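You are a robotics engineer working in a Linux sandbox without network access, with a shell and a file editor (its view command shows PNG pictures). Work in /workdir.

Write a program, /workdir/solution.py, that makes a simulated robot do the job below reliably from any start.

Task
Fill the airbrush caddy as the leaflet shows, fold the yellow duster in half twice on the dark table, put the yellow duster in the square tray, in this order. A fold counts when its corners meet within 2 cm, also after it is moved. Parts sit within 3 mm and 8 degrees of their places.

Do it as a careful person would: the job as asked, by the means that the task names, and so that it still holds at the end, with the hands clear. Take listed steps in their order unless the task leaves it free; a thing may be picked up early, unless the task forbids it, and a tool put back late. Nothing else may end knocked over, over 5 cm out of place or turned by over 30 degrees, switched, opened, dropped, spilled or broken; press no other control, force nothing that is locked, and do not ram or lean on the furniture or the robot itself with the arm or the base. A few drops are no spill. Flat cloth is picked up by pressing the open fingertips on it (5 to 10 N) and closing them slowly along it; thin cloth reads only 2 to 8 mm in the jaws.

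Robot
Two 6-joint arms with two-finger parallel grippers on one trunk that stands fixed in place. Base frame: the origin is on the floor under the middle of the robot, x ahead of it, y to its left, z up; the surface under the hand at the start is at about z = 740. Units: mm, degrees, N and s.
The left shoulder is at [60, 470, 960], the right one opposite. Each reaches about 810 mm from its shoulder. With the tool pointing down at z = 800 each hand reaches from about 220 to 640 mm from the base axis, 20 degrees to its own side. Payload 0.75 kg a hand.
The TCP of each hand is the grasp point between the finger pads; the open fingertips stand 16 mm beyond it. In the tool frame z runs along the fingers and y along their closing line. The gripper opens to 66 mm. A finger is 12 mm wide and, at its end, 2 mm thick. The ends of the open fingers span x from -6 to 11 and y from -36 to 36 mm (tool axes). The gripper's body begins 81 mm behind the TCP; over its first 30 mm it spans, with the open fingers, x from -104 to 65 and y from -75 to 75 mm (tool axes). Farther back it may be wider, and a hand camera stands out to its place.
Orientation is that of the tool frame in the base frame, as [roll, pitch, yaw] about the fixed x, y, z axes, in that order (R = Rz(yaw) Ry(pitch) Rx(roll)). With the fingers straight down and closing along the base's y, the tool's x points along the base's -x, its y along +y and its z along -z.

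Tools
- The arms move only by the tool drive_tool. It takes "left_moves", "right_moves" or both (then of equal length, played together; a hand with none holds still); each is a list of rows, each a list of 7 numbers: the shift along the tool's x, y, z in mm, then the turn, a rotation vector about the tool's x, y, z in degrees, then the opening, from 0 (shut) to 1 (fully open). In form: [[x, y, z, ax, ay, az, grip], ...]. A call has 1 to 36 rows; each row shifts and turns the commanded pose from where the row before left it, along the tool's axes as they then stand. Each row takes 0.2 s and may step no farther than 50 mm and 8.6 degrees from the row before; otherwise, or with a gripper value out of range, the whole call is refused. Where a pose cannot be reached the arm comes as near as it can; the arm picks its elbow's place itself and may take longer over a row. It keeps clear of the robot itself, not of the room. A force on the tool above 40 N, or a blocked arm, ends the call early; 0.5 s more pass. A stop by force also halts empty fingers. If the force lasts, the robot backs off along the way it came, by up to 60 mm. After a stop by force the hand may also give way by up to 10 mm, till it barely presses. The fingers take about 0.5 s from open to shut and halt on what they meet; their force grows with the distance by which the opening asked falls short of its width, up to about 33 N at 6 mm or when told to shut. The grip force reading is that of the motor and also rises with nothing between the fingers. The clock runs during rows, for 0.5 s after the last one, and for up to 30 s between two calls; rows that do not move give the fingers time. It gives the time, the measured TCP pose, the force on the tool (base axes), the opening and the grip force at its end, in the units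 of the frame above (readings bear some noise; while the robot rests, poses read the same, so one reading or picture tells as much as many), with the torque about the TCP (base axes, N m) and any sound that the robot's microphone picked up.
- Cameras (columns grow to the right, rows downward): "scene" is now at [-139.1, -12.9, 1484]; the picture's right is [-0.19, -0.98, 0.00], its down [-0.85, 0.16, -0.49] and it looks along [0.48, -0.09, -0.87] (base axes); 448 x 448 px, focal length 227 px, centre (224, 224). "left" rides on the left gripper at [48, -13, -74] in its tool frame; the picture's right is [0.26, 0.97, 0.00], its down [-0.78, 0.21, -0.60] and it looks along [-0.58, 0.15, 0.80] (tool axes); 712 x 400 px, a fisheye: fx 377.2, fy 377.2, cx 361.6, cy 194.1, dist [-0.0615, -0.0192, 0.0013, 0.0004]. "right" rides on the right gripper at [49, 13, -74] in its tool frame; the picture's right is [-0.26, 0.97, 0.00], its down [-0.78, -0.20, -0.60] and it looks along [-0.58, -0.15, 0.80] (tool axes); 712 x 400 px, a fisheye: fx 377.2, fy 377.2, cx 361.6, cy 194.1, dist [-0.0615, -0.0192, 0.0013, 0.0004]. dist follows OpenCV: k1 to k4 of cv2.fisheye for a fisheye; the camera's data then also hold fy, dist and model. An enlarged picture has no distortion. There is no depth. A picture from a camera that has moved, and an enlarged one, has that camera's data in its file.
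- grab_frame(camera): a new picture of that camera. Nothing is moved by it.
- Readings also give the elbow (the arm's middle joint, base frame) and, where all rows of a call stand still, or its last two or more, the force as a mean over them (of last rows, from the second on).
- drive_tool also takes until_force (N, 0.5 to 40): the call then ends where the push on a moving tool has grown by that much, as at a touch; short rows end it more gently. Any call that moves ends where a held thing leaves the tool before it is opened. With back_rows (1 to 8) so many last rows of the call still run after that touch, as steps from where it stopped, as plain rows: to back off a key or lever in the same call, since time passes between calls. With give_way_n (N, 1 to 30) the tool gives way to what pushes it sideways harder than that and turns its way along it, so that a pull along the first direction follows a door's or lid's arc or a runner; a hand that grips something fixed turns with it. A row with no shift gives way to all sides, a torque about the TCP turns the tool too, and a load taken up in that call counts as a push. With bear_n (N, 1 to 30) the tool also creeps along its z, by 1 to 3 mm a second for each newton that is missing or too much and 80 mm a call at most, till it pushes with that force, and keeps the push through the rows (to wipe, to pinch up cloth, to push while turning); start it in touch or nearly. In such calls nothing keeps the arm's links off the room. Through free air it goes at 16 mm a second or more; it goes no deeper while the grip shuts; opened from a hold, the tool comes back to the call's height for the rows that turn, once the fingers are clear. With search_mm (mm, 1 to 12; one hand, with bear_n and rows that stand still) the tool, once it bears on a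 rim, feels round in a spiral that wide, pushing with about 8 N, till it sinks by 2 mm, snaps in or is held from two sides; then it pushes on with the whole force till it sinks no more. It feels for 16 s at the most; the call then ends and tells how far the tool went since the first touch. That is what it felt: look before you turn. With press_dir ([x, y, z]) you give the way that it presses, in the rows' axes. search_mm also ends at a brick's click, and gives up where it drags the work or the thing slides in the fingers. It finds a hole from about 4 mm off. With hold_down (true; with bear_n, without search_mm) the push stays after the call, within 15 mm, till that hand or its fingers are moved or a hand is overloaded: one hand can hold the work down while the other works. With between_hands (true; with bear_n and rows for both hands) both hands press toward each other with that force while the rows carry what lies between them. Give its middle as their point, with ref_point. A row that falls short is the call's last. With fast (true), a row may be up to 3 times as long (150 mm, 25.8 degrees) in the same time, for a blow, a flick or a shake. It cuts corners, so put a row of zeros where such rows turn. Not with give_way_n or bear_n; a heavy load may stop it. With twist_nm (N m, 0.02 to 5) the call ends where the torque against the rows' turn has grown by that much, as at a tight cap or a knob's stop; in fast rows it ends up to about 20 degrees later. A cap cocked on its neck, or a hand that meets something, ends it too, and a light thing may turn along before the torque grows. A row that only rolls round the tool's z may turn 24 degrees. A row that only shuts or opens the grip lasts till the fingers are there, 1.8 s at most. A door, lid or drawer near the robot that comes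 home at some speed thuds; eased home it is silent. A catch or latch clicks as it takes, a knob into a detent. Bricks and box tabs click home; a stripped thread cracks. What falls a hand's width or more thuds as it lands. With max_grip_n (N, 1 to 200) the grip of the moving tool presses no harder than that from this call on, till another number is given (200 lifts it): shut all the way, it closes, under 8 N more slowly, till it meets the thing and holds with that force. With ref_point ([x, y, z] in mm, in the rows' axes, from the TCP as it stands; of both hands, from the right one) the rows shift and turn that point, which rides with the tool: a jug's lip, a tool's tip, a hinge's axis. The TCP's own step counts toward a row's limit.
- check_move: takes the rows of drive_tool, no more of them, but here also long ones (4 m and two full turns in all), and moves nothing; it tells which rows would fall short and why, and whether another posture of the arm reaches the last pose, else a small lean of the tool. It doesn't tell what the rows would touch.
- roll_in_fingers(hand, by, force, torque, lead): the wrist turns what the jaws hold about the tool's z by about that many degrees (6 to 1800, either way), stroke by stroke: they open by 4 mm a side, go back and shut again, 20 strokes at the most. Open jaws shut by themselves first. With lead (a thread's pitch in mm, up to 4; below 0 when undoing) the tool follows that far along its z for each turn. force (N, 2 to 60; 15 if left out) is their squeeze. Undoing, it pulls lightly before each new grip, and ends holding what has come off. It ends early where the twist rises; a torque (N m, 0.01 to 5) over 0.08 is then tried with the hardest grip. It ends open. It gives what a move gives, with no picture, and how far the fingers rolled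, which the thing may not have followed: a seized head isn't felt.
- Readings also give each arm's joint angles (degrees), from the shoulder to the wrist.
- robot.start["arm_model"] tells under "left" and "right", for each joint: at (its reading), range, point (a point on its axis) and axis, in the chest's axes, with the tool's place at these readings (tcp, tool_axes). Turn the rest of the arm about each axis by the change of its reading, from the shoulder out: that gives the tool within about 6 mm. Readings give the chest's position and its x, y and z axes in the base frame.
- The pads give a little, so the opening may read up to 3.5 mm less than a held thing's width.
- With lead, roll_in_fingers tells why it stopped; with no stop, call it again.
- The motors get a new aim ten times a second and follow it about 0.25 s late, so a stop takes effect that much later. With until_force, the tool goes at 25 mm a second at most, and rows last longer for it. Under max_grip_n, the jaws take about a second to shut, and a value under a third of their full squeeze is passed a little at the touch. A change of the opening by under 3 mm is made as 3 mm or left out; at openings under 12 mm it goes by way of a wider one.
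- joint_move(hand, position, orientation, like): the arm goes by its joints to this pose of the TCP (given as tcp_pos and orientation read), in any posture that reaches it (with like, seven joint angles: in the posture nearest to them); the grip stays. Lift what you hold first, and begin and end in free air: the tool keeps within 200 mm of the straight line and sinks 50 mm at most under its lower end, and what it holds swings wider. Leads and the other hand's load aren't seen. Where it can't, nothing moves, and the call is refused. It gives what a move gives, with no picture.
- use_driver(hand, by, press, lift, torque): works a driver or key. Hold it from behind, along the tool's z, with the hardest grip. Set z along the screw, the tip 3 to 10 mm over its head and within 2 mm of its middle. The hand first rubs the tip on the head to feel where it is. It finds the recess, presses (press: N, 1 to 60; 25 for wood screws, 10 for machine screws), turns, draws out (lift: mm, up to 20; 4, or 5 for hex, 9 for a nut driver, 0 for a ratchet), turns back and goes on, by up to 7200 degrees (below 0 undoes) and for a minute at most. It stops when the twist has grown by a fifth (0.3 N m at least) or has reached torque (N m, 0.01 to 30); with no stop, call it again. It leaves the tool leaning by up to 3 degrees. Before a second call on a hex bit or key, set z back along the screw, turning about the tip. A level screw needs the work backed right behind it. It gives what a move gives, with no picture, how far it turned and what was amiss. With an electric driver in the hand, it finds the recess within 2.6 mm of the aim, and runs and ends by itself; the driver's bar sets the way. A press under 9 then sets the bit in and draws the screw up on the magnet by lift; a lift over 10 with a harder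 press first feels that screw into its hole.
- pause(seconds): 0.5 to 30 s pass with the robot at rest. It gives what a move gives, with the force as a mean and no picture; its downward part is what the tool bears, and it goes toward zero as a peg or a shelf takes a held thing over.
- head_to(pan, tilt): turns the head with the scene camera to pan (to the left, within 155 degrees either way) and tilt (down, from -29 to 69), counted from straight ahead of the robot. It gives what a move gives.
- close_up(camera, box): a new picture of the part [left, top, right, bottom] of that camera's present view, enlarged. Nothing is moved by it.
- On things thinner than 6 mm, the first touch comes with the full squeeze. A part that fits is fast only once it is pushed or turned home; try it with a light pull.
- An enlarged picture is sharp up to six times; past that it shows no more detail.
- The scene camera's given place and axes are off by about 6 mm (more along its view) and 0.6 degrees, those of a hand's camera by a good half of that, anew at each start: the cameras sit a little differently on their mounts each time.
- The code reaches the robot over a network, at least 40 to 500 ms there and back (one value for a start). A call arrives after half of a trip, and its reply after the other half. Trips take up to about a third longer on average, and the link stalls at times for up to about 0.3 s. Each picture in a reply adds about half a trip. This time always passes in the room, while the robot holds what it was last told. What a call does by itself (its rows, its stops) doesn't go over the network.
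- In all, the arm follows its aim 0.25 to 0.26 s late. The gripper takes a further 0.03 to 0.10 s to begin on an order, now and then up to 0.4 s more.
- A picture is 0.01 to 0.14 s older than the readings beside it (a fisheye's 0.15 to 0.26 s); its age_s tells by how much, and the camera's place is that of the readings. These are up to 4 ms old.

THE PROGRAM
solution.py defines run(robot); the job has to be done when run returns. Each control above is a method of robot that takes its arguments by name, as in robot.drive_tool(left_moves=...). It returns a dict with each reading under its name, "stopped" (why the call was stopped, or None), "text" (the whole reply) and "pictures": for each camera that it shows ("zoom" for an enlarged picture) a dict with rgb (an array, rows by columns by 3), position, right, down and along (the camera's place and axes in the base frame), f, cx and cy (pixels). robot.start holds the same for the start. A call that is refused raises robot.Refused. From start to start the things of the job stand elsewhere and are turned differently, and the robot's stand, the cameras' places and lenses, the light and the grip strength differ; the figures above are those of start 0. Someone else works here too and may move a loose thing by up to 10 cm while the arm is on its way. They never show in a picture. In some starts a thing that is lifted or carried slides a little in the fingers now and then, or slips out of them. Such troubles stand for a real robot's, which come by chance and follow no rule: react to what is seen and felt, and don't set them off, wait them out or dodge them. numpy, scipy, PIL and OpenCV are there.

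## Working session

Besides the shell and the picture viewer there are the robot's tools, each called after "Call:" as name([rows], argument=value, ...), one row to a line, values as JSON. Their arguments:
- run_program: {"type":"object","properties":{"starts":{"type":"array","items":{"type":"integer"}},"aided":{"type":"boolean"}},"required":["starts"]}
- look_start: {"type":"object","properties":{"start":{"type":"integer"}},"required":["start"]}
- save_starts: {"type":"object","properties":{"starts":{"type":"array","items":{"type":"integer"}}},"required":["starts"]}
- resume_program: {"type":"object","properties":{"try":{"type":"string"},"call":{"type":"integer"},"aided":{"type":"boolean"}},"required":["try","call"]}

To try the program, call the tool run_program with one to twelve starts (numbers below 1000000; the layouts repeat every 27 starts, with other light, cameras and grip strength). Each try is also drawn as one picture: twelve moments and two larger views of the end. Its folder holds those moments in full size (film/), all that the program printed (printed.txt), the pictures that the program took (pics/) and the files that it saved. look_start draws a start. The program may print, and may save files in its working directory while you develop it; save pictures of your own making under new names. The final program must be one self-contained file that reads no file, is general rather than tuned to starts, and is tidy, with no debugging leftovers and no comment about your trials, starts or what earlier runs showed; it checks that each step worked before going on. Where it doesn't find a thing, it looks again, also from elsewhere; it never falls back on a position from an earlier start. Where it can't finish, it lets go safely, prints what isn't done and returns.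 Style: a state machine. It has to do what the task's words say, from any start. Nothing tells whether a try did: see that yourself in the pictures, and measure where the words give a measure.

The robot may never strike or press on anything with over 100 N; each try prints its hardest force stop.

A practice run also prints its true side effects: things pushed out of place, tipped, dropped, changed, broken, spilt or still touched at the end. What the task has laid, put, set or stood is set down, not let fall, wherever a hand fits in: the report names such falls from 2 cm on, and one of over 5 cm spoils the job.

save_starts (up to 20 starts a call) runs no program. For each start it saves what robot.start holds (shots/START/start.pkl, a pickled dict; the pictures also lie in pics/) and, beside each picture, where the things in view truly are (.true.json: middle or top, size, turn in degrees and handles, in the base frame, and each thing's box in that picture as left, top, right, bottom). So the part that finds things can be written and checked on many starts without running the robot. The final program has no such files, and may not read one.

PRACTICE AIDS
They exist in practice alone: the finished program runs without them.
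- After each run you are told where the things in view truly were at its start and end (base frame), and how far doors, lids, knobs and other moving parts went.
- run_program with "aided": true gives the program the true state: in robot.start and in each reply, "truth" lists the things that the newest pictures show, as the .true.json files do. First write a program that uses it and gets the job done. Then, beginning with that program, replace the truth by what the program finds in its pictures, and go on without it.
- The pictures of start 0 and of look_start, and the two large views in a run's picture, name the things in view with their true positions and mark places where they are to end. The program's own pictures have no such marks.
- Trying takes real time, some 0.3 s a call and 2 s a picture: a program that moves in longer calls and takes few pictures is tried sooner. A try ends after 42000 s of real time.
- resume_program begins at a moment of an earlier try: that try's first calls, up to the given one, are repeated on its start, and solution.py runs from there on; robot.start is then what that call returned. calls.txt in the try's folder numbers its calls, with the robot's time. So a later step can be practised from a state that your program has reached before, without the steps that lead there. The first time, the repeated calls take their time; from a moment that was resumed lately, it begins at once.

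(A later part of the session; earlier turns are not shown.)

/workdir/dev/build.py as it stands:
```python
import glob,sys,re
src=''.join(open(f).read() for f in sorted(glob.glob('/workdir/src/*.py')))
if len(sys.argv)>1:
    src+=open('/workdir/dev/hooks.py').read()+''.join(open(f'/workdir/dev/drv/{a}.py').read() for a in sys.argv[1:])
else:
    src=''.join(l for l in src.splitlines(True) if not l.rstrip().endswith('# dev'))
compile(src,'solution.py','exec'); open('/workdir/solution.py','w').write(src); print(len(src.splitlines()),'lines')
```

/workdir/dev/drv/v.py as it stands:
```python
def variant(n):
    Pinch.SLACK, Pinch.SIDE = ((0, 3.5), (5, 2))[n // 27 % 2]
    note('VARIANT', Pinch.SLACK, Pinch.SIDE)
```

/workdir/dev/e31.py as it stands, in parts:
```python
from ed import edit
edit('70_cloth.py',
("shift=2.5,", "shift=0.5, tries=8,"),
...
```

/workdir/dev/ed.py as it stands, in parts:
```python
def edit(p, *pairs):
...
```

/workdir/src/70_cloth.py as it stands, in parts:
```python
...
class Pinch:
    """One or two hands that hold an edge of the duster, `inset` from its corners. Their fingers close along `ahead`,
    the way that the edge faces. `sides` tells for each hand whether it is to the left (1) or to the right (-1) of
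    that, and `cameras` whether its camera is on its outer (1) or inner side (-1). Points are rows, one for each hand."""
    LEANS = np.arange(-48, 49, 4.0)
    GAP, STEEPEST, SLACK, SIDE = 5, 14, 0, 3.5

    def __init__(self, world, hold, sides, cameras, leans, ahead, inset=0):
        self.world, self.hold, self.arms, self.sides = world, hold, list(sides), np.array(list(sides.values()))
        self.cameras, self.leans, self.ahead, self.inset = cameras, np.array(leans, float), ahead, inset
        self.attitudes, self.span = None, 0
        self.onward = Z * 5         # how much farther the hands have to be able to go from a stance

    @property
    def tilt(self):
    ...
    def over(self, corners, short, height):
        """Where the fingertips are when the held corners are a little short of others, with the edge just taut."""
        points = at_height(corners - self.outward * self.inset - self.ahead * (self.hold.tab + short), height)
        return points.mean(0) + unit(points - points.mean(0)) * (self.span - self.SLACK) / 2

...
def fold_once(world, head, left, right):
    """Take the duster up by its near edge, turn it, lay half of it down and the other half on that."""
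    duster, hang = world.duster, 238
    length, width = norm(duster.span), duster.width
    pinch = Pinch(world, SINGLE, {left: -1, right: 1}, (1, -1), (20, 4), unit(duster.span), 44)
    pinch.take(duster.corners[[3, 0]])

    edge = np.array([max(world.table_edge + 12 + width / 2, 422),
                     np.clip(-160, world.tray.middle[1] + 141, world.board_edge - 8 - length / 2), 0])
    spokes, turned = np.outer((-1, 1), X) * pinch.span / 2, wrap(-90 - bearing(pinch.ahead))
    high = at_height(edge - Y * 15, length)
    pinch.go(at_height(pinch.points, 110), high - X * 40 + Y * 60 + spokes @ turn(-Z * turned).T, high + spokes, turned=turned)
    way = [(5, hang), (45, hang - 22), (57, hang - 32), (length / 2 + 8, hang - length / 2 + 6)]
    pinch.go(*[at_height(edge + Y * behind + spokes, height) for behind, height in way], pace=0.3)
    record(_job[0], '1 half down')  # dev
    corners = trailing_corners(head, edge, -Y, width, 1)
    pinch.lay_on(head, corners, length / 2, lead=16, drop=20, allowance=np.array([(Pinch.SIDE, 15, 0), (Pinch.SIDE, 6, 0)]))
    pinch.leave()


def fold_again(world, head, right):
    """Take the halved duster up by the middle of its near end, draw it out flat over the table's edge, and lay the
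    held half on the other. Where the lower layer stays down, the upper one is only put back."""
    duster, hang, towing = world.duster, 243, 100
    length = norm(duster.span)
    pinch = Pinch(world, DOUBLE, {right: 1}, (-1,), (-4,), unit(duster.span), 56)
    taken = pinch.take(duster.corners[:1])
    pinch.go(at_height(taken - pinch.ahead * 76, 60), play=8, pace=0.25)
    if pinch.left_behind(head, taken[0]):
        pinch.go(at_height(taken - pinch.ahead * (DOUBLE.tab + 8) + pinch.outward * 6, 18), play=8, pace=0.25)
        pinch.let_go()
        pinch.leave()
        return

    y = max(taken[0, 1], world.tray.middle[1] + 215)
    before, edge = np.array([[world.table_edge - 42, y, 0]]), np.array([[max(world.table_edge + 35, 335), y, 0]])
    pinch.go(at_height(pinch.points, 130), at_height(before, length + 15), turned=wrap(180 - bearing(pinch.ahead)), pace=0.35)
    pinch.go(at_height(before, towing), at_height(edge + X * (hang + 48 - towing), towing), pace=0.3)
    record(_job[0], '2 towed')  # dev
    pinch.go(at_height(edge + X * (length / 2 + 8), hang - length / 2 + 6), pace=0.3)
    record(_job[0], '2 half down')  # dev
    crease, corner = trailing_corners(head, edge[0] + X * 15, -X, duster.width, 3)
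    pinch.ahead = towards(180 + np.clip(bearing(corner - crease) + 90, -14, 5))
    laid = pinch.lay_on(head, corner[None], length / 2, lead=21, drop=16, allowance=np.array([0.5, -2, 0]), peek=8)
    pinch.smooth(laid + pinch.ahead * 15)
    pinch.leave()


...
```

```bash
cd /workdir/dev; python - <<'EOF'
from ed import edit
edit('70_cloth.py',
 ("    GAP, STEEPEST, SLACK, SIDE = 5, 14, 0, 3.5\n","    GAP, STEEPEST, SLACK = 5, 14, 2\n"),
 ("np.array([(Pinch.SIDE, 15, 0), (Pinch.SIDE, 6, 0)])","np.array([(3, 14.5, 0), (3, 5, 0)])"),
 ("with the edge just taut","with the edge nearly taut"),
 ("np.array([0.5, -2, 0])","np.array([3.5, -6, 0])"))
EOF
echo "def variant(n): pass" > drv/v.py; grep -v "  search" ../runs/049_start8443/notes.txt | sed -n 20,75p | cut -c1-230; grep -v "  search" ../runs/048_start7957/notes.txt | sed -n 18,60p | cut -c1-230
```

```text
[39 98s]   merit 0.8 [0.78 0.04 0.01] [ 5.   -0.02 -0.02]
[39 98s] STATE recheck
[39 98s] RESULT nozzle pot [205.12   0.66] True
[39 98s] STATE fill
[39 98s] PLAN nozzle pot left True 5.53 19.0 [ 0.73 -0.13 -0.67] [657.53 132.53 759.  ] [ 56.69  61.2   58.57 -58.22  39.36 -93.25] [ 21.25  59.56  57.52  52.71  34.88 104.42]
[43 110s] calibrate left 1 True [ 5.23 -0.08 -0.05] [-0.01  0.13 -0.21 -1.   -1.04  0.99]
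[45 119s] calibrate left 2 True [ 5.21 -0.08 -0.04] [ 0.03 -0.02 -0.02 -1.05 -1.06  1.04]
[48 128s] calibrate left 3 True [ 5.28 -0.08 -0.05] [ 0.05 -0.29  0.65 -1.02 -1.44  1.12]
[50 132s]   merit 1.43 [0.91 0.79 0.01] [ 5.23 -0.08 -0.05]
[53 135s]   merit 1.43 [0.91 0.79 0.01] [ 5.13 -0.08 -0.05]
[56 140s] at grasp 2.45 [-0.09  0.62  0.04]
[57 142s] closed 17.8 19.0 30.0
[60 157s] in hand [-0.38 -0.36  0.25  0.62  0.31  0.67] 0.82 17.8
[62 160s] in hand [-0.13  0.03 -0.37 -0.08 -0.6  -0.09] 0.85 17.8
[62 160s]   line 0.58 -0.02 5.72 [-0.41  0.95  0.55 -0.51  0.38 -0.25]
[63 162s]   line 0.23 -0.52 5.34 [-0.34  0.95  0.63 -0.    0.08 -0.14]
[64 163s]   line -0.08 0.39 5.66 [ 0.24  0.9   0.66  0.13 -0.11 -0.26]
[64 163s] over hole 0 -0.08 0.03 5.66 0.58
[65 165s] entered 11.3 [ -1.25  -0.97 -11.3 ] [-0.8  0.3  3.3]
[66 167s] bottom 11.09 [ -3.64   2.79 -11.09] [-1.8  1.   8.3]
[68 168s] in hand [-1.97  0.13 -2.84 -0.37 -9.03 -0.45] 0.84 17.8
[69 172s]   line -1.94 0.41 7.21 [ 0.22  2.46 -0.23 -0.43  0.13  0.56]
[70 174s]   line -0.2 1.97 6.52 [ 0.04  0.77  0.38  0.09  0.19 -0.59]
[71 175s]   line 0.25 0.71 3.35 [-0.4   0.85  0.33 -0.89  0.21  0.31]
[72 176s]   line 0.32 -0.15 3.25 [-0.36  0.81  0.51 -0.07  0.03  0.02]
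[72 176s] over hole 1 0.32 -0.01 3.25 0.04
[73 178s] entered 10.99 [  0.53  -0.15 -10.99] [-4.8  2.9  4.4]
[74 180s] bottom 9.69 [-2.53  0.28 -9.69] [-6.7  5.2 15. ]
[76 181s] in hand [ 0.01  0.   -0.43 -0.09 -0.57 -0.15] 0.84 17.8
[76 181s]   line -1.2 -1.64 4.42 [-0.35  2.71 -0.61 -0.64  0.42  0.08]
[77 183s]   line -0.03 -1.07 5.8 [ 0.31  2.48  0.39 -0.49 -0.06  0.4 ]
[78 184s]   line -0.91 0.17 7.04 [ 0.3   2.44  0.1  -0.36 -0.17  0.14]
[79 186s]   line -0.29 -0.07 3.87 [ 0.33  0.89  0.19 -0.44 -0.06  0.28]
[79 186s] over hole 2 -0.29 -0.01 3.87 0.85
[80 188s] entered 11.62 [ -0.69  -1.89 -11.62] [-2.4  0.   4.6]
[81 190s] bottom 12.71 [ -3.61  -0.17 -12.71] [-1.8  3.  15. ]
[83 191s] in hand [-0.17  0.14 -0.15 -0.15 -0.52 -0.25] 0.88 17.8
[83 191s]   line 1.83 1.01 3.87 [-0.42  2.61 -0.17 -0.12  0.06 -0.55]
[84 193s]   line 1.04 -0.73 4.22 [-0.5   2.57  0.3  -0.2   0.62 -0.  ]
[85 195s]   line -0.31 -1.36 5.4 [-0.32  2.46  0.3  -0.02  0.27 -0.14]
[86 196s]   line -0.08 2.56 5.88 [ 0.1   2.39  0.25 -0.62  0.19  0.34]
[87 197s]   line -0.27 0.74 7.01 [-0.46  2.35  0.25 -0.04  0.23 -0.35]
[88 198s]   line -0.12 -0.21 6.92 [-0.38  0.59  0.44 -0.11  0.05 -0.5 ]
[88 198s] over hole 3 -0.12 -0.02 6.92 0.99
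[89 200s] entered 11.32 [ -0.89   1.37 -11.32] [-3.1  2.4  5.5]
[90 202s] bottom 14.33 [ -4.89   0.38 -14.33] [-13.6   5.7  16.3]
[92 203s] in hand [ 0.44 -0.14 -0.08  0.1   0.64  0.16] 0.85 17.8
[92 203s]   line 0.15 -1.35 6.97 [-0.26  2.38 -0.13 -0.32  0.17  0.26]
[93 205s]   line 0.15 0.04 5.34 [ 0.19  0.61  0.34 -0.28  0.17  0.08]
[93 205s] over hole 4 0.15 0.0 5.34 0.59
[94 207s] entered 11.37 [ -0.16  -0.6  -11.37] [-2.2 -0.2  7.9]
[95 208s] bottom 13.34 [ -5.95   0.47 -13.34] [-14.6   6.7  16.5]
[97 210s] in hand [-0.31  0.2  -0.26 -0.2  -0.82 -0.32] 0.83 17.8
[97 210s]   line 1.04 -0.49 2.69 [-0.38  2.58  0.16  0.47 -0.07 -1.01]
[98 212s]   line 0.19 0.3 4.35 [-0.4   2.55  0.39 -0.22  0.41 -0.08]
[98 212s] over hole 5 0.19 0.02 4.35 0.78
[37 92s] in hand [-0.02 -0.02  0.08 -0.   -0.   -0.  ] 0.93 19.9
[40 96s] set down 1.31 [-0.04 -1.08 -1.31]
[43 101s]   merit 0.79 [0.77 0.04 0.01] [ 4.91 -0.02  0.  ]
[43 101s] STATE recheck
[43 101s] RESULT nozzle pot [205.23   0.46] True
[43 101s] STATE fill
[43 101s] PLAN nozzle pot left True 5.51 19.0 [ 0.72 -0.12 -0.68] [654.54 127.77 759.  ] [ 57.2   61.76  57.22 -57.    40.27 -94.36] [ 21.81  59.35  57.97  52.81  34.39 104.57]
[47 113s] calibrate left 1 True [ 5.14 -0.04 -0.03] [ 0.4   0.1  -0.13 -1.08 -1.01  1.34]
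[49 124s] calibrate left 2 True [ 4.97 -0.04 -0.02] [ 0.41 -0.05  0.07 -1.1  -1.09  1.35]
[52 133s] calibrate left 3 True [ 5.09 -0.05 -0.03] [ 0.34 -0.23  0.52 -1.14 -1.38  1.31]
[54 137s]   merit 1.43 [0.91 0.79 0.01] [ 5.04 -0.05 -0.03]
[56 139s]   merit 1.44 [0.92 0.8  0.01] [ 5.04 -0.05 -0.03]
[60 145s] at grasp 2.43 [-1.23  3.29 -3.61]
[60 145s] TROUBLE fill the fingers do not get round the nozzle pot
[60 145s] STATE free_hands
[61 148s] RESULT nozzle pot [204.49   1.36] True
[61 148s] STATE survey
[70 158s]   found green paint bottle [410.48 369.24 752.71] [-0.03  1.    0.03] 1.11 [0.67 0.8  0.  ] rival 0.58
[70 158s]   found airbrush [429.44 179.23 756.27] [0.01 0.   1.  ] 1.09 [0.78 0.52 0.04] rival 0.9
[70 158s] FIND 12 of 12 [] 45 s
[70 158s] STATE fill
[70 158s] PLAN nozzle pot left True 6.18 19.0 [ 0.68 -0.12 -0.73] [654.54 127.77 759.  ] [  55.59   62.01   54.22  -47.31   42.92 -104.37] [ 21.67  60.72  52.6   43.5   39.55 113.55]
[73 197s]   merit 1.43 [0.91 0.8  0.01] [ 5.04 -0.05 -0.03]
[75 199s]   merit 1.42 [0.9  0.79 0.01] [ 4.99 -0.05 -0.03]
[79 204s] at grasp 0.79 [ 0.67 -1.65  6.05]
[79 204s] TROUBLE fill the fingers do not get round the nozzle pot
[79 204s] STATE free_hands
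[80 208s] RESULT nozzle pot [204.59   1.28] True
[80 208s] STATE survey
[89 218s]   found green paint bottle [410.84 369.39 752.42] [-0.02  1.    0.02] 1.12 [0.68 0.82 0.  ] rival 0.59
[89 218s]   found airbrush [428.24 179.22 756.53] [0.07 0.01 1.  ] 1.03 [0.68 0.55 0.02] rival 0.91
[89 218s] FIND 12 of 12 [] 41 s
[89 218s] STATE fill
[91 254s]   examined nozzle pot 1.44 1.25 [515.66 -21.81 754.16   0.01  -0.03   1.  ] [518.78 -23.81 749.97  -0.87   0.5   -0.05]
[93 262s]   examined nozzle pot 1.44 0.98 [517.32 -23.31 754.17   0.01  -0.03   1.  ] [518.78 -23.81 749.97  -0.87   0.5   -0.05]
[93 262s] PLAN nozzle pot left True 7.44 19.0 [ 0.66 -0.14 -0.74] [654.54 127.77 759.  ] [  54.88   61.45   54.73  -44.5    41.26 -110.56] [ 21.71  60.76  52.6   43.56  39.45 113.54]
[95 272s]   merit 1.38 [0.92 0.66 0.01] [ 4.99 -0.05 -0.03]
[97 273s]   merit 1.42 [0.91 0.74 0.01] [ 5.04 -0.05 -0.03]
[100 278s] at grasp 1.96 [-0.3  -0.2   0.64]
[101 280s] closed 18.0 19.0 20.8
[104 296s] in hand [-0.02  0.13  0.37 -0.43  0.15 -0.39] 0.97 18.0
[106 298s] in hand [-0.06  0.11 -0.23 -0.17 -0.37 -0.16] 0.91 18.0
[106 298s]   line 0.16 -0.23 5.5 [-0.16  0.64  0.93 -0.25  0.1   0.57]
```

```bash
cd /workdir; cat src/60_parts.py
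```

```text
# ------------------------------------------------------- handling the parts

def frame_round(thing, margin):
    """Points round a thing, to frame a picture."""
    points = carry(thing.T, thing.shape.surface(12)[0])
    return np.concatenate([points + step * margin for step in (X, -X, Y, -Y)])


def frame_at(point, half):
    return point + half * np.array([X + Y, X - Y, Y - X, -X - Y])


def park(world, arm):
    """Take a hand out to its side, where it hides nothing."""
    if not arm.parked:
        goal = pose(pointing(0), (330, 540 * arm.side, 1050))
        if world is None:
            arm.jump(arm.chain.joints(goal))
        else:
            travel(world, arm, goal, arm.WIDEST)
        arm.parked = True


def withdraw(world, arm):
    """Lift an empty hand straight up from wherever it was left."""
    if arm.T[2, 3] < BOARD_Z + 110:
        way = straight(arm.T, raised(arm.T, BOARD_Z + 110), 0.3)
        way = way[np.cumprod(arm.margin(arm.calibration.joints(way)).min(1) > -1.4) > 0]
        if len(way) and arm.follow(arm.route(way), free=False, expect_stop=True):
            arm.jump(arm.route(way)[-1])


def hover(world, arm, target, distance, turned=0, lean=0):
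    """Bring the hand camera over a target, at a distance that is safe for what is known of the arm."""
    heading = bearing(target - arm.chain.shoulder) + turned
    unsure = arm.uncertainty(viewpoint(world, arm, target, distance, heading, lean, 20))
    goal = viewpoint(world, arm, target, distance, heading, lean, min(10 + 3 * unsure, 80))
    travel(world, arm, goal, arm.WIDEST, min(12 + 2 * unsure, 35))


def calibrate(world, arm):
    """Learn how the hand truly lies from views of the caddy and of the fingertips."""
    target = carry(world.caddy.T, (10, 0, Caddy.TOP))
    frame = carry(world.caddy.T, list(itertools.product((-150, 110), (-150, 150), (15,))))
    views, fingertips = 0, False
    for turned, lean in ((0, 10), (50, 10), (-155, -25), (-40, 20), (20, 0), (0, 25)):
        hover(world, arm, target, 250, turned, lean)
        fingertips = fingertips or arm.find_fingertips()
        view = arm.look(frame)
        if arm.observe(view, world.caddy, world.others()) is not None:
            views, reference = views + 1, board_tones(view, world)
            arm.tones = arm.tones if reference is None else reference
        note('calibrate', arm.name, views, fingertips, arm.tones, arm.calibration.state[:6])  # dev
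        if views >= 3 and fingertips:
            break
    if not views:
        raise Trouble(f'the {arm.name} hand does not see the caddy')
    arm.calibrated = True


def calibrate_over_duster(world, arm):
    """Extend what is known of the arm to its postures over the duster."""
    for turned, lean in ((0, 0), (-50 * arm.side, 15)):
        hover(world, arm, world.duster.middle, 260, turned, lean)
        arm.observe(arm.look(world.duster.corners), world.duster.landmark(), world.others())
    arm.knows_duster = True


def weighed(world, view, guess, shift, tilt):
    """A guess at a part's pose, fitted to a close view, with its merit."""
    others, guess = world.others(guess.name), lowered(world, guess, view.eye)
    found = search(guess, view, spread([shift, shift, 1.5], tilt), others)
    seen = lowered(world, guess.at(found.T), view.eye)
    seen.doubt = spread([2.5, 2.5, 1.5], 2.5)
    seen.merit = merit_of(view, guess.at(found.T), others) - oddness(world, seen) - 0.3 * leans_on_nothing(world, seen)
    if seen.shape is not AIRBRUSH and seen.T[2, 2] < 0.5:
        seen.merit += 0.4 * right_way_up(view, guess.at(found.T), others)
    return seen


def readings_of(world, view, part, earlier):
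    """The poses that a close view allows for a part."""
    if part.shape is AIRBRUSH:
        finder = Finder(view, world)
        finder.find([part.name])
        fresh = [thing for _, thing in sorted(finder.found, key=lambda match: -match[0])[:5]]
    else:
        fresh = [part.at(pose(rotation, part.middle - rotation @ part.shape.middle)) for rotation, _ in attitudes(part.shape)[::2]]
    seen = [weighed(world, view, guess, 4, 8) for guess in fresh + earlier]
    seen = sorted((thing for thing in seen if norm(thing.middle - part.middle) < 40), key=lambda thing: -thing.merit)
    over = [thing.at(thing.T @ pose(turn(X * 180))) if part.shape is AIRBRUSH else end_for_end(thing) for thing in seen[:2]]
    seen += [weighed(world, view, thing, 1.5, 3) for thing in over if part.shape is AIRBRUSH or thing.T[2, 2] > -0.5]
    return seen


def examine(world, arm, name):
    """Find out from close by, and from up to three sides, how a part lies."""
    part, views, best = world.parts[name], [], [world.parts[name]]
    for turned, lean in ((0, 0), (-80 * arm.side, 20), (60 * arm.side, 20)):
        hover(world, arm, part.middle, 130 + part.shape.reach, turned, lean)
        views.append(readings_of(world, arm.look(frame_at(part.middle, part.shape.reach + 22)), part, best[:3]))
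        merits = {thing: np.mean([max([0.4] + [other.merit for other in seen if apart(thing, other) < 14]) for seen in views])
                  + thing.merit / 100 for thing in sum(views, [])}
        best = []
        for thing in sorted(merits, key=merits.get, reverse=True):
            best += [thing] * all(apart(thing, other) > 20 for other in best)
        merit, rival = ([merits[thing] for thing in best] + [0, 0])[:2]
        note('  examined', name, merit, rival, *[np.r_[thing.middle, thing.T[:3, 2]] for thing in best[:2]])  # dev
        if merit > 0.85 and (merit - rival) * len(views) > 0.2:
            break
    if merit < 0.66:
        world.disproved.append((name, part.middle))
        raise Trouble(f'the {name} is not where it was seen')
    world.parts[name] = best[0]


def is_seated(world, arm, name):
    """Whether the hand camera, from one of a few sides, sees a part in its place."""
    part, others = Thing(name, shape_of(name), world.place(name)), world.others(name)
    for turned, lean in ((0, 25), (-60 * arm.side, 20), (50 * arm.side, 0)):
        hover(world, arm, part.middle, 150 + part.shape.reach, turned, lean)
        view = arm.look(frame_at(part.middle, part.shape.reach + 40))
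        arm.observe(view, world.caddy, others + [part])
        seen = arm.observe(view, part, others + [world.caddy])
        note('  seated', name, seen and merit_of(view, seen, others + [world.caddy]), seen and np.array(world.error(seen)))  # dev
        if seen is not None and world.fits(seen) and merit_of(view, seen, others + [world.caddy]) > 0.7:
            return True
    return False


def matching_tool(tool, held, goal):
    """The tool pose nearest to `tool` that puts a held part at a goal pose."""
    if held.shape is AIRBRUSH:
        return goal @ inverse(held.T)
    rotation = swing(tool[:3, :3] @ held.T[:3, 2], goal[:3, 2]) @ tool[:3, :3]
    return pose(rotation, goal[:3, 3] - rotation @ held.T[:3, 3])


class Handler:
    """Carries out one move of a part."""
    SQUEEZE = 30
    DEPTH = Caddy.TOP - Caddy.FLOOR
    # Where beside the hole's middle to aim, try by try: away from the hand camera, and across its view.
    SCATTER = [(0, 0), (0, 0), (1.2, 0), (-1.2, 0), (0, 1.1), (0, -1.1), (2.4, 0), (-2.4, 0)]

    def __init__(self, world, move):
        self.world, self.move, self.arm, self.name = world, move, move.arm, move.part.name
        self.opening = move.width + PLAY

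    def run(self):
        self.take()
        self.put()

    def put(self):
        self.bring()
        if self.move.final and self.name in KIT:
            self.seat()
        else:
            self.set_down()
        self.release()

    def sight(self, margin):
        """Look at the part where it is expected, and note where it is."""
        arm, world, expected = self.arm, self.world, self.world.parts[self.name]
        view, others = arm.look(frame_round(expected, margin)), world.others(self.name) + [world.caddy]
        seen = arm.observe(view, expected, others)
        note('  merit', seen and merit_of(view, seen, others), seen and np.array(seen.why), view.balance)  # dev
        if seen is None or view.edge_match(seen, others) < 0.25:
            raise Trouble(f'the {self.name} is not where it was expected')
        world.parts[self.name] = seen
        return seen

    def rest_of(self, seen):
        """A part as it was seen, but no more than a little off what it rests on."""
        drop = lowered(self.world, seen, self.arm.calibration.camera(self.arm.q)[:3, 3]).middle - seen.middle
        self.world.parts[self.name] = seen.at(shifted(seen.T, unit(drop) * np.clip(norm(drop) - 2, 0, 4) * (drop[2] > 0)))
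        return self.world.parts[self.name]

    def take(self):
        arm, world, part = self.arm, self.world, self.move.part
        held = part.at(inverse(self.move.pick) @ part.T)
        unsure = arm.uncertainty(self.move.pick)
        tool, wide = self.move.pick, min(self.opening + 24, arm.WIDEST)
        roomy = self.opening + next((more for more in (8, 4) if world.clearance(tool[None], hand_cloud(arm, self.opening + more), self.name)[0] > 5), 0)
        travel(world, arm, clear_above(world, arm, tool, hand_cloud(arm, wide), least=38 + 3 * unsure), wide)
        tool = matching_tool(tool, held, self.sight(10 + 2 * unsure).T)
        arm.move(shifted(tool, Z * 24), roomy)
        arm.settle(shifted(tool, Z * 24), within=1.5)
        part = self.sight(8)
        if world.error(part)[0] > 8:
            part = self.rest_of(part)
        tool = matching_tool(tool, held, part.T)
        arm.move(shifted(tool, Z), pace=0.3)
        arm.settle(tool, PAD, within=0.9)
        note('at grasp', unsure, arm.miss(tool, PAD))  # dev
        if norm(arm.miss(tool, PAD)) > 4:
            raise Trouble(f'the fingers do not get round the {self.name}')
        held = part.at(inverse(arm.T) @ part.T)
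        arm.follow([arm.q] * 6, 0, False, max_grip_n=self.SQUEEZE)
        note('closed', arm.opening, self.move.width, arm.read('grasp_force'))  # dev
        if abs(arm.opening + 1.5 - self.move.width) > 4:
            arm.set_opening(self.opening)
            raise Trouble(f'the fingers did not close on the {self.name}')
        arm.held = held.at(shifted(held.T, -Y * held.middle[1])) if held.shape is not AIRBRUSH else held
        del world.parts[self.name]

    def inspect(self, doubt, sure=0.55):
        """Measure, in one picture, the caddy and how the part sits in the fingers.
        Where less than `sure` of its edges are found, see whether it has turned between the pads."""
        arm, world = self.arm, self.world
        arm.check_hold(self.move.width)
        load = arm.held.at(arm.T @ arm.held.T)
        frame = frame_round(load, 6)
        if self.move.final:
            frame = np.vstack([frame, self.move.goal[:3, 3] + [(x, y, 12) for x in (-42, 42) for y in (-55, 55)]])
        view = arm.look(frame)
        if self.move.final and arm.observe(view, world.caddy, world.others() + [load], least=0.4) is None:
            raise Trouble('the caddy is not where it was')
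        load = arm.held.at(arm.T @ arm.held.T)
        pad = lever(load.T[:3, 3] - carry(arm.T, PAD))
        doubt = pad @ spread(np.multiply((1, 0.4, 1), doubt), np.multiply((0.6, 2.5, 0.6), doubt), arm.T[:3, :3]) @ pad.T
        others, pads = world.others() + [world.caddy], arm.T @ pose(position=PAD)
        found = search(load, view, doubt, others, 0.7)
        if found.found < sure:
            turned = [search(load.at(pads @ pose(turn(Y * by)) @ inverse(pads) @ load.T), view, doubt + spread(1, 3), others)
                      for by in (0, -12, 12, -24, 24, -38, 38)]
            found = max([found] + [each for each in turned if each.found > found.found + 0.08], key=lambda each: each.found)
        note('in hand', twist_between(arm.held.T, inverse(arm.T) @ found.T), round(found.found, 2), arm.opening)  # dev
        if found.found < 0.35 and self.move.final:
            raise Trouble(f'the {self.name} is not seen in the fingers')
        if found.found >= 0.35:
            arm.held = load.at(inverse(arm.T) @ found.T)
        if self.move.final and norm(twist_between(self.move.place, self.tool_at(0))[3:]) > 14:
            raise Trouble(f'the {self.name} has turned in the fingers')

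    def tool_at(self, height):
        """The tool pose that holds the part this high over its goal."""
        return shifted(matching_tool(self.move.place, self.arm.held, self.move.goal), Z * height)

    def height(self):
        return (self.arm.T @ self.arm.held.T)[2, 3] - self.move.goal[2, 3]

    def astray(self):
        return norm(((self.arm.T @ self.arm.held.T)[:3, 3] - self.move.goal[:3, 3])[:2])

    def bring(self):
        arm, world = self.arm, self.world
        travel(world, arm, clear_above(world, arm, self.tool_at(0), load_cloud(arm)))
        self.inspect(2)

    def seat(self):
        """Line the part up over its hole and lower it to the bottom; where it meets the rim, look and try again."""
        arm, depth = self.arm, self.DEPTH
        way = self.move.goal[:3, 3] - arm.chain.shoulder
        arc = way * (1, 1, 0) * -4.5 * way[2] / norm(way[:2]) ** 2      # how far the shoulder's lift will draw the part in
        for attempt, (farther, aside) in enumerate(self.SCATTER):
            arm.move(shifted(self.tool_at(depth + 5), arc), pace=0.4)
            self.inspect(*((1.2, 0.68) if attempt else (0.7, 0.55)))
            foot, view = arm.held.T[:3, 3], unit(-arm.T[:3, 0] * (1, 1, 0))
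            rim = self.move.goal[:3, 3] + Z * depth + view * farther + np.cross(Z, view) * aside
            if angle(arm.T[:3, :3] @ arm.held.T[:3, 2], Z) > 1.8 or norm((rim - carry(arm.T, foot))[:2]) > 6:
                arm.move(shifted(self.tool_at(depth + 5), arc), pace=0.3)
            arm.line_up(foot, rim, 4.5)
            step, short = arm.shoulder_step(foot, rim)
            note('over hole', attempt, short, step[0], self.height() - depth, angle(arm.T[:3, :3] @ arm.held.T[:3, 2], Z))  # dev
            if self.height() > depth - 2:
                lift = np.eye(6)[1] * (step[1] - 6 / arm.levers(arm.q, foot)[2, 1])
                arm.follow(arm.q + np.outer(np.linspace(0, 1, 7)[1:], lift), free=False, relax=True)
            note('entered', self.height(), arm.miss(self.tool_at(0), foot), arm.read('wrist_force'))  # dev
            # A part that rests on the rim gives way too, by tipping in the fingers; but then it also strays aside.
            slack = min(attempt, 4) / 2
            for beyond, highest in ((2, np.inf), (9, 5 + 2 * slack)):
                if 1.5 < self.height() < highest and (beyond == 2 or self.astray() < 3.5 + slack):
                    arm.move(self.tool_at(-beyond), pace=0.15, free=False)
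                    note('bottom', self.height(), arm.miss(self.tool_at(0), foot), arm.read('wrist_force'))  # dev
            if self.height() < 2.6 + slack and self.astray() < 4.4 + slack / 2:
                return
        raise Trouble(f'the {self.name} does not go into its place')

    def set_down(self):
        """Lower the part until it stands."""
        arm = self.arm
        arm.move(self.tool_at(7), pace=0.4)
        self.inspect(0.7)
        arm.move(self.tool_at(3), pace=0.3)
        arm.settle(self.tool_at(2.5), arm.held.T[:3, 3], 0.6 if self.move.final else 1.5)
        arm.move(self.tool_at(-0.5), pace=0.1, free=False)
        note('set down', self.height(), arm.miss(self.tool_at(0), PAD))  # dev

    def release(self):
        """Open the fingers, draw back and see how the part has come to rest."""
        arm, world = self.arm, self.world
        arm.check_hold(self.move.width)
        expected = Thing(self.name, arm.held.shape, world.place(self.name) if self.move.final else self.move.goal)
        arm.follow([arm.q] * 3, np.linspace(self.move.width, self.opening, 3), False)
        arm.held, world.parts[self.name], expected.plain = None, expected, False
        arm.move(clear_above(world, arm, arm.T, hand_cloud(arm, self.opening), least=30), pace=0.25)
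        if self.move.final or (self.name in KIT and expected.T[2, 2] > 0.9):
            self.sight(14)
```

```bash
cd /workdir; cp -r src dev/src_050; python dev/build.py util c11 v; python -c "
print([20007+27*(12+i)+l for i,l in enumerate([15,17,21,25,13,10,19,0,7,22,12,5])])"
```

```text
2960 lines
[20346, 20375, 20406, 20437, 20452, 20476, 20512, 20520, 20554, 20596, 20613, 20633]
```

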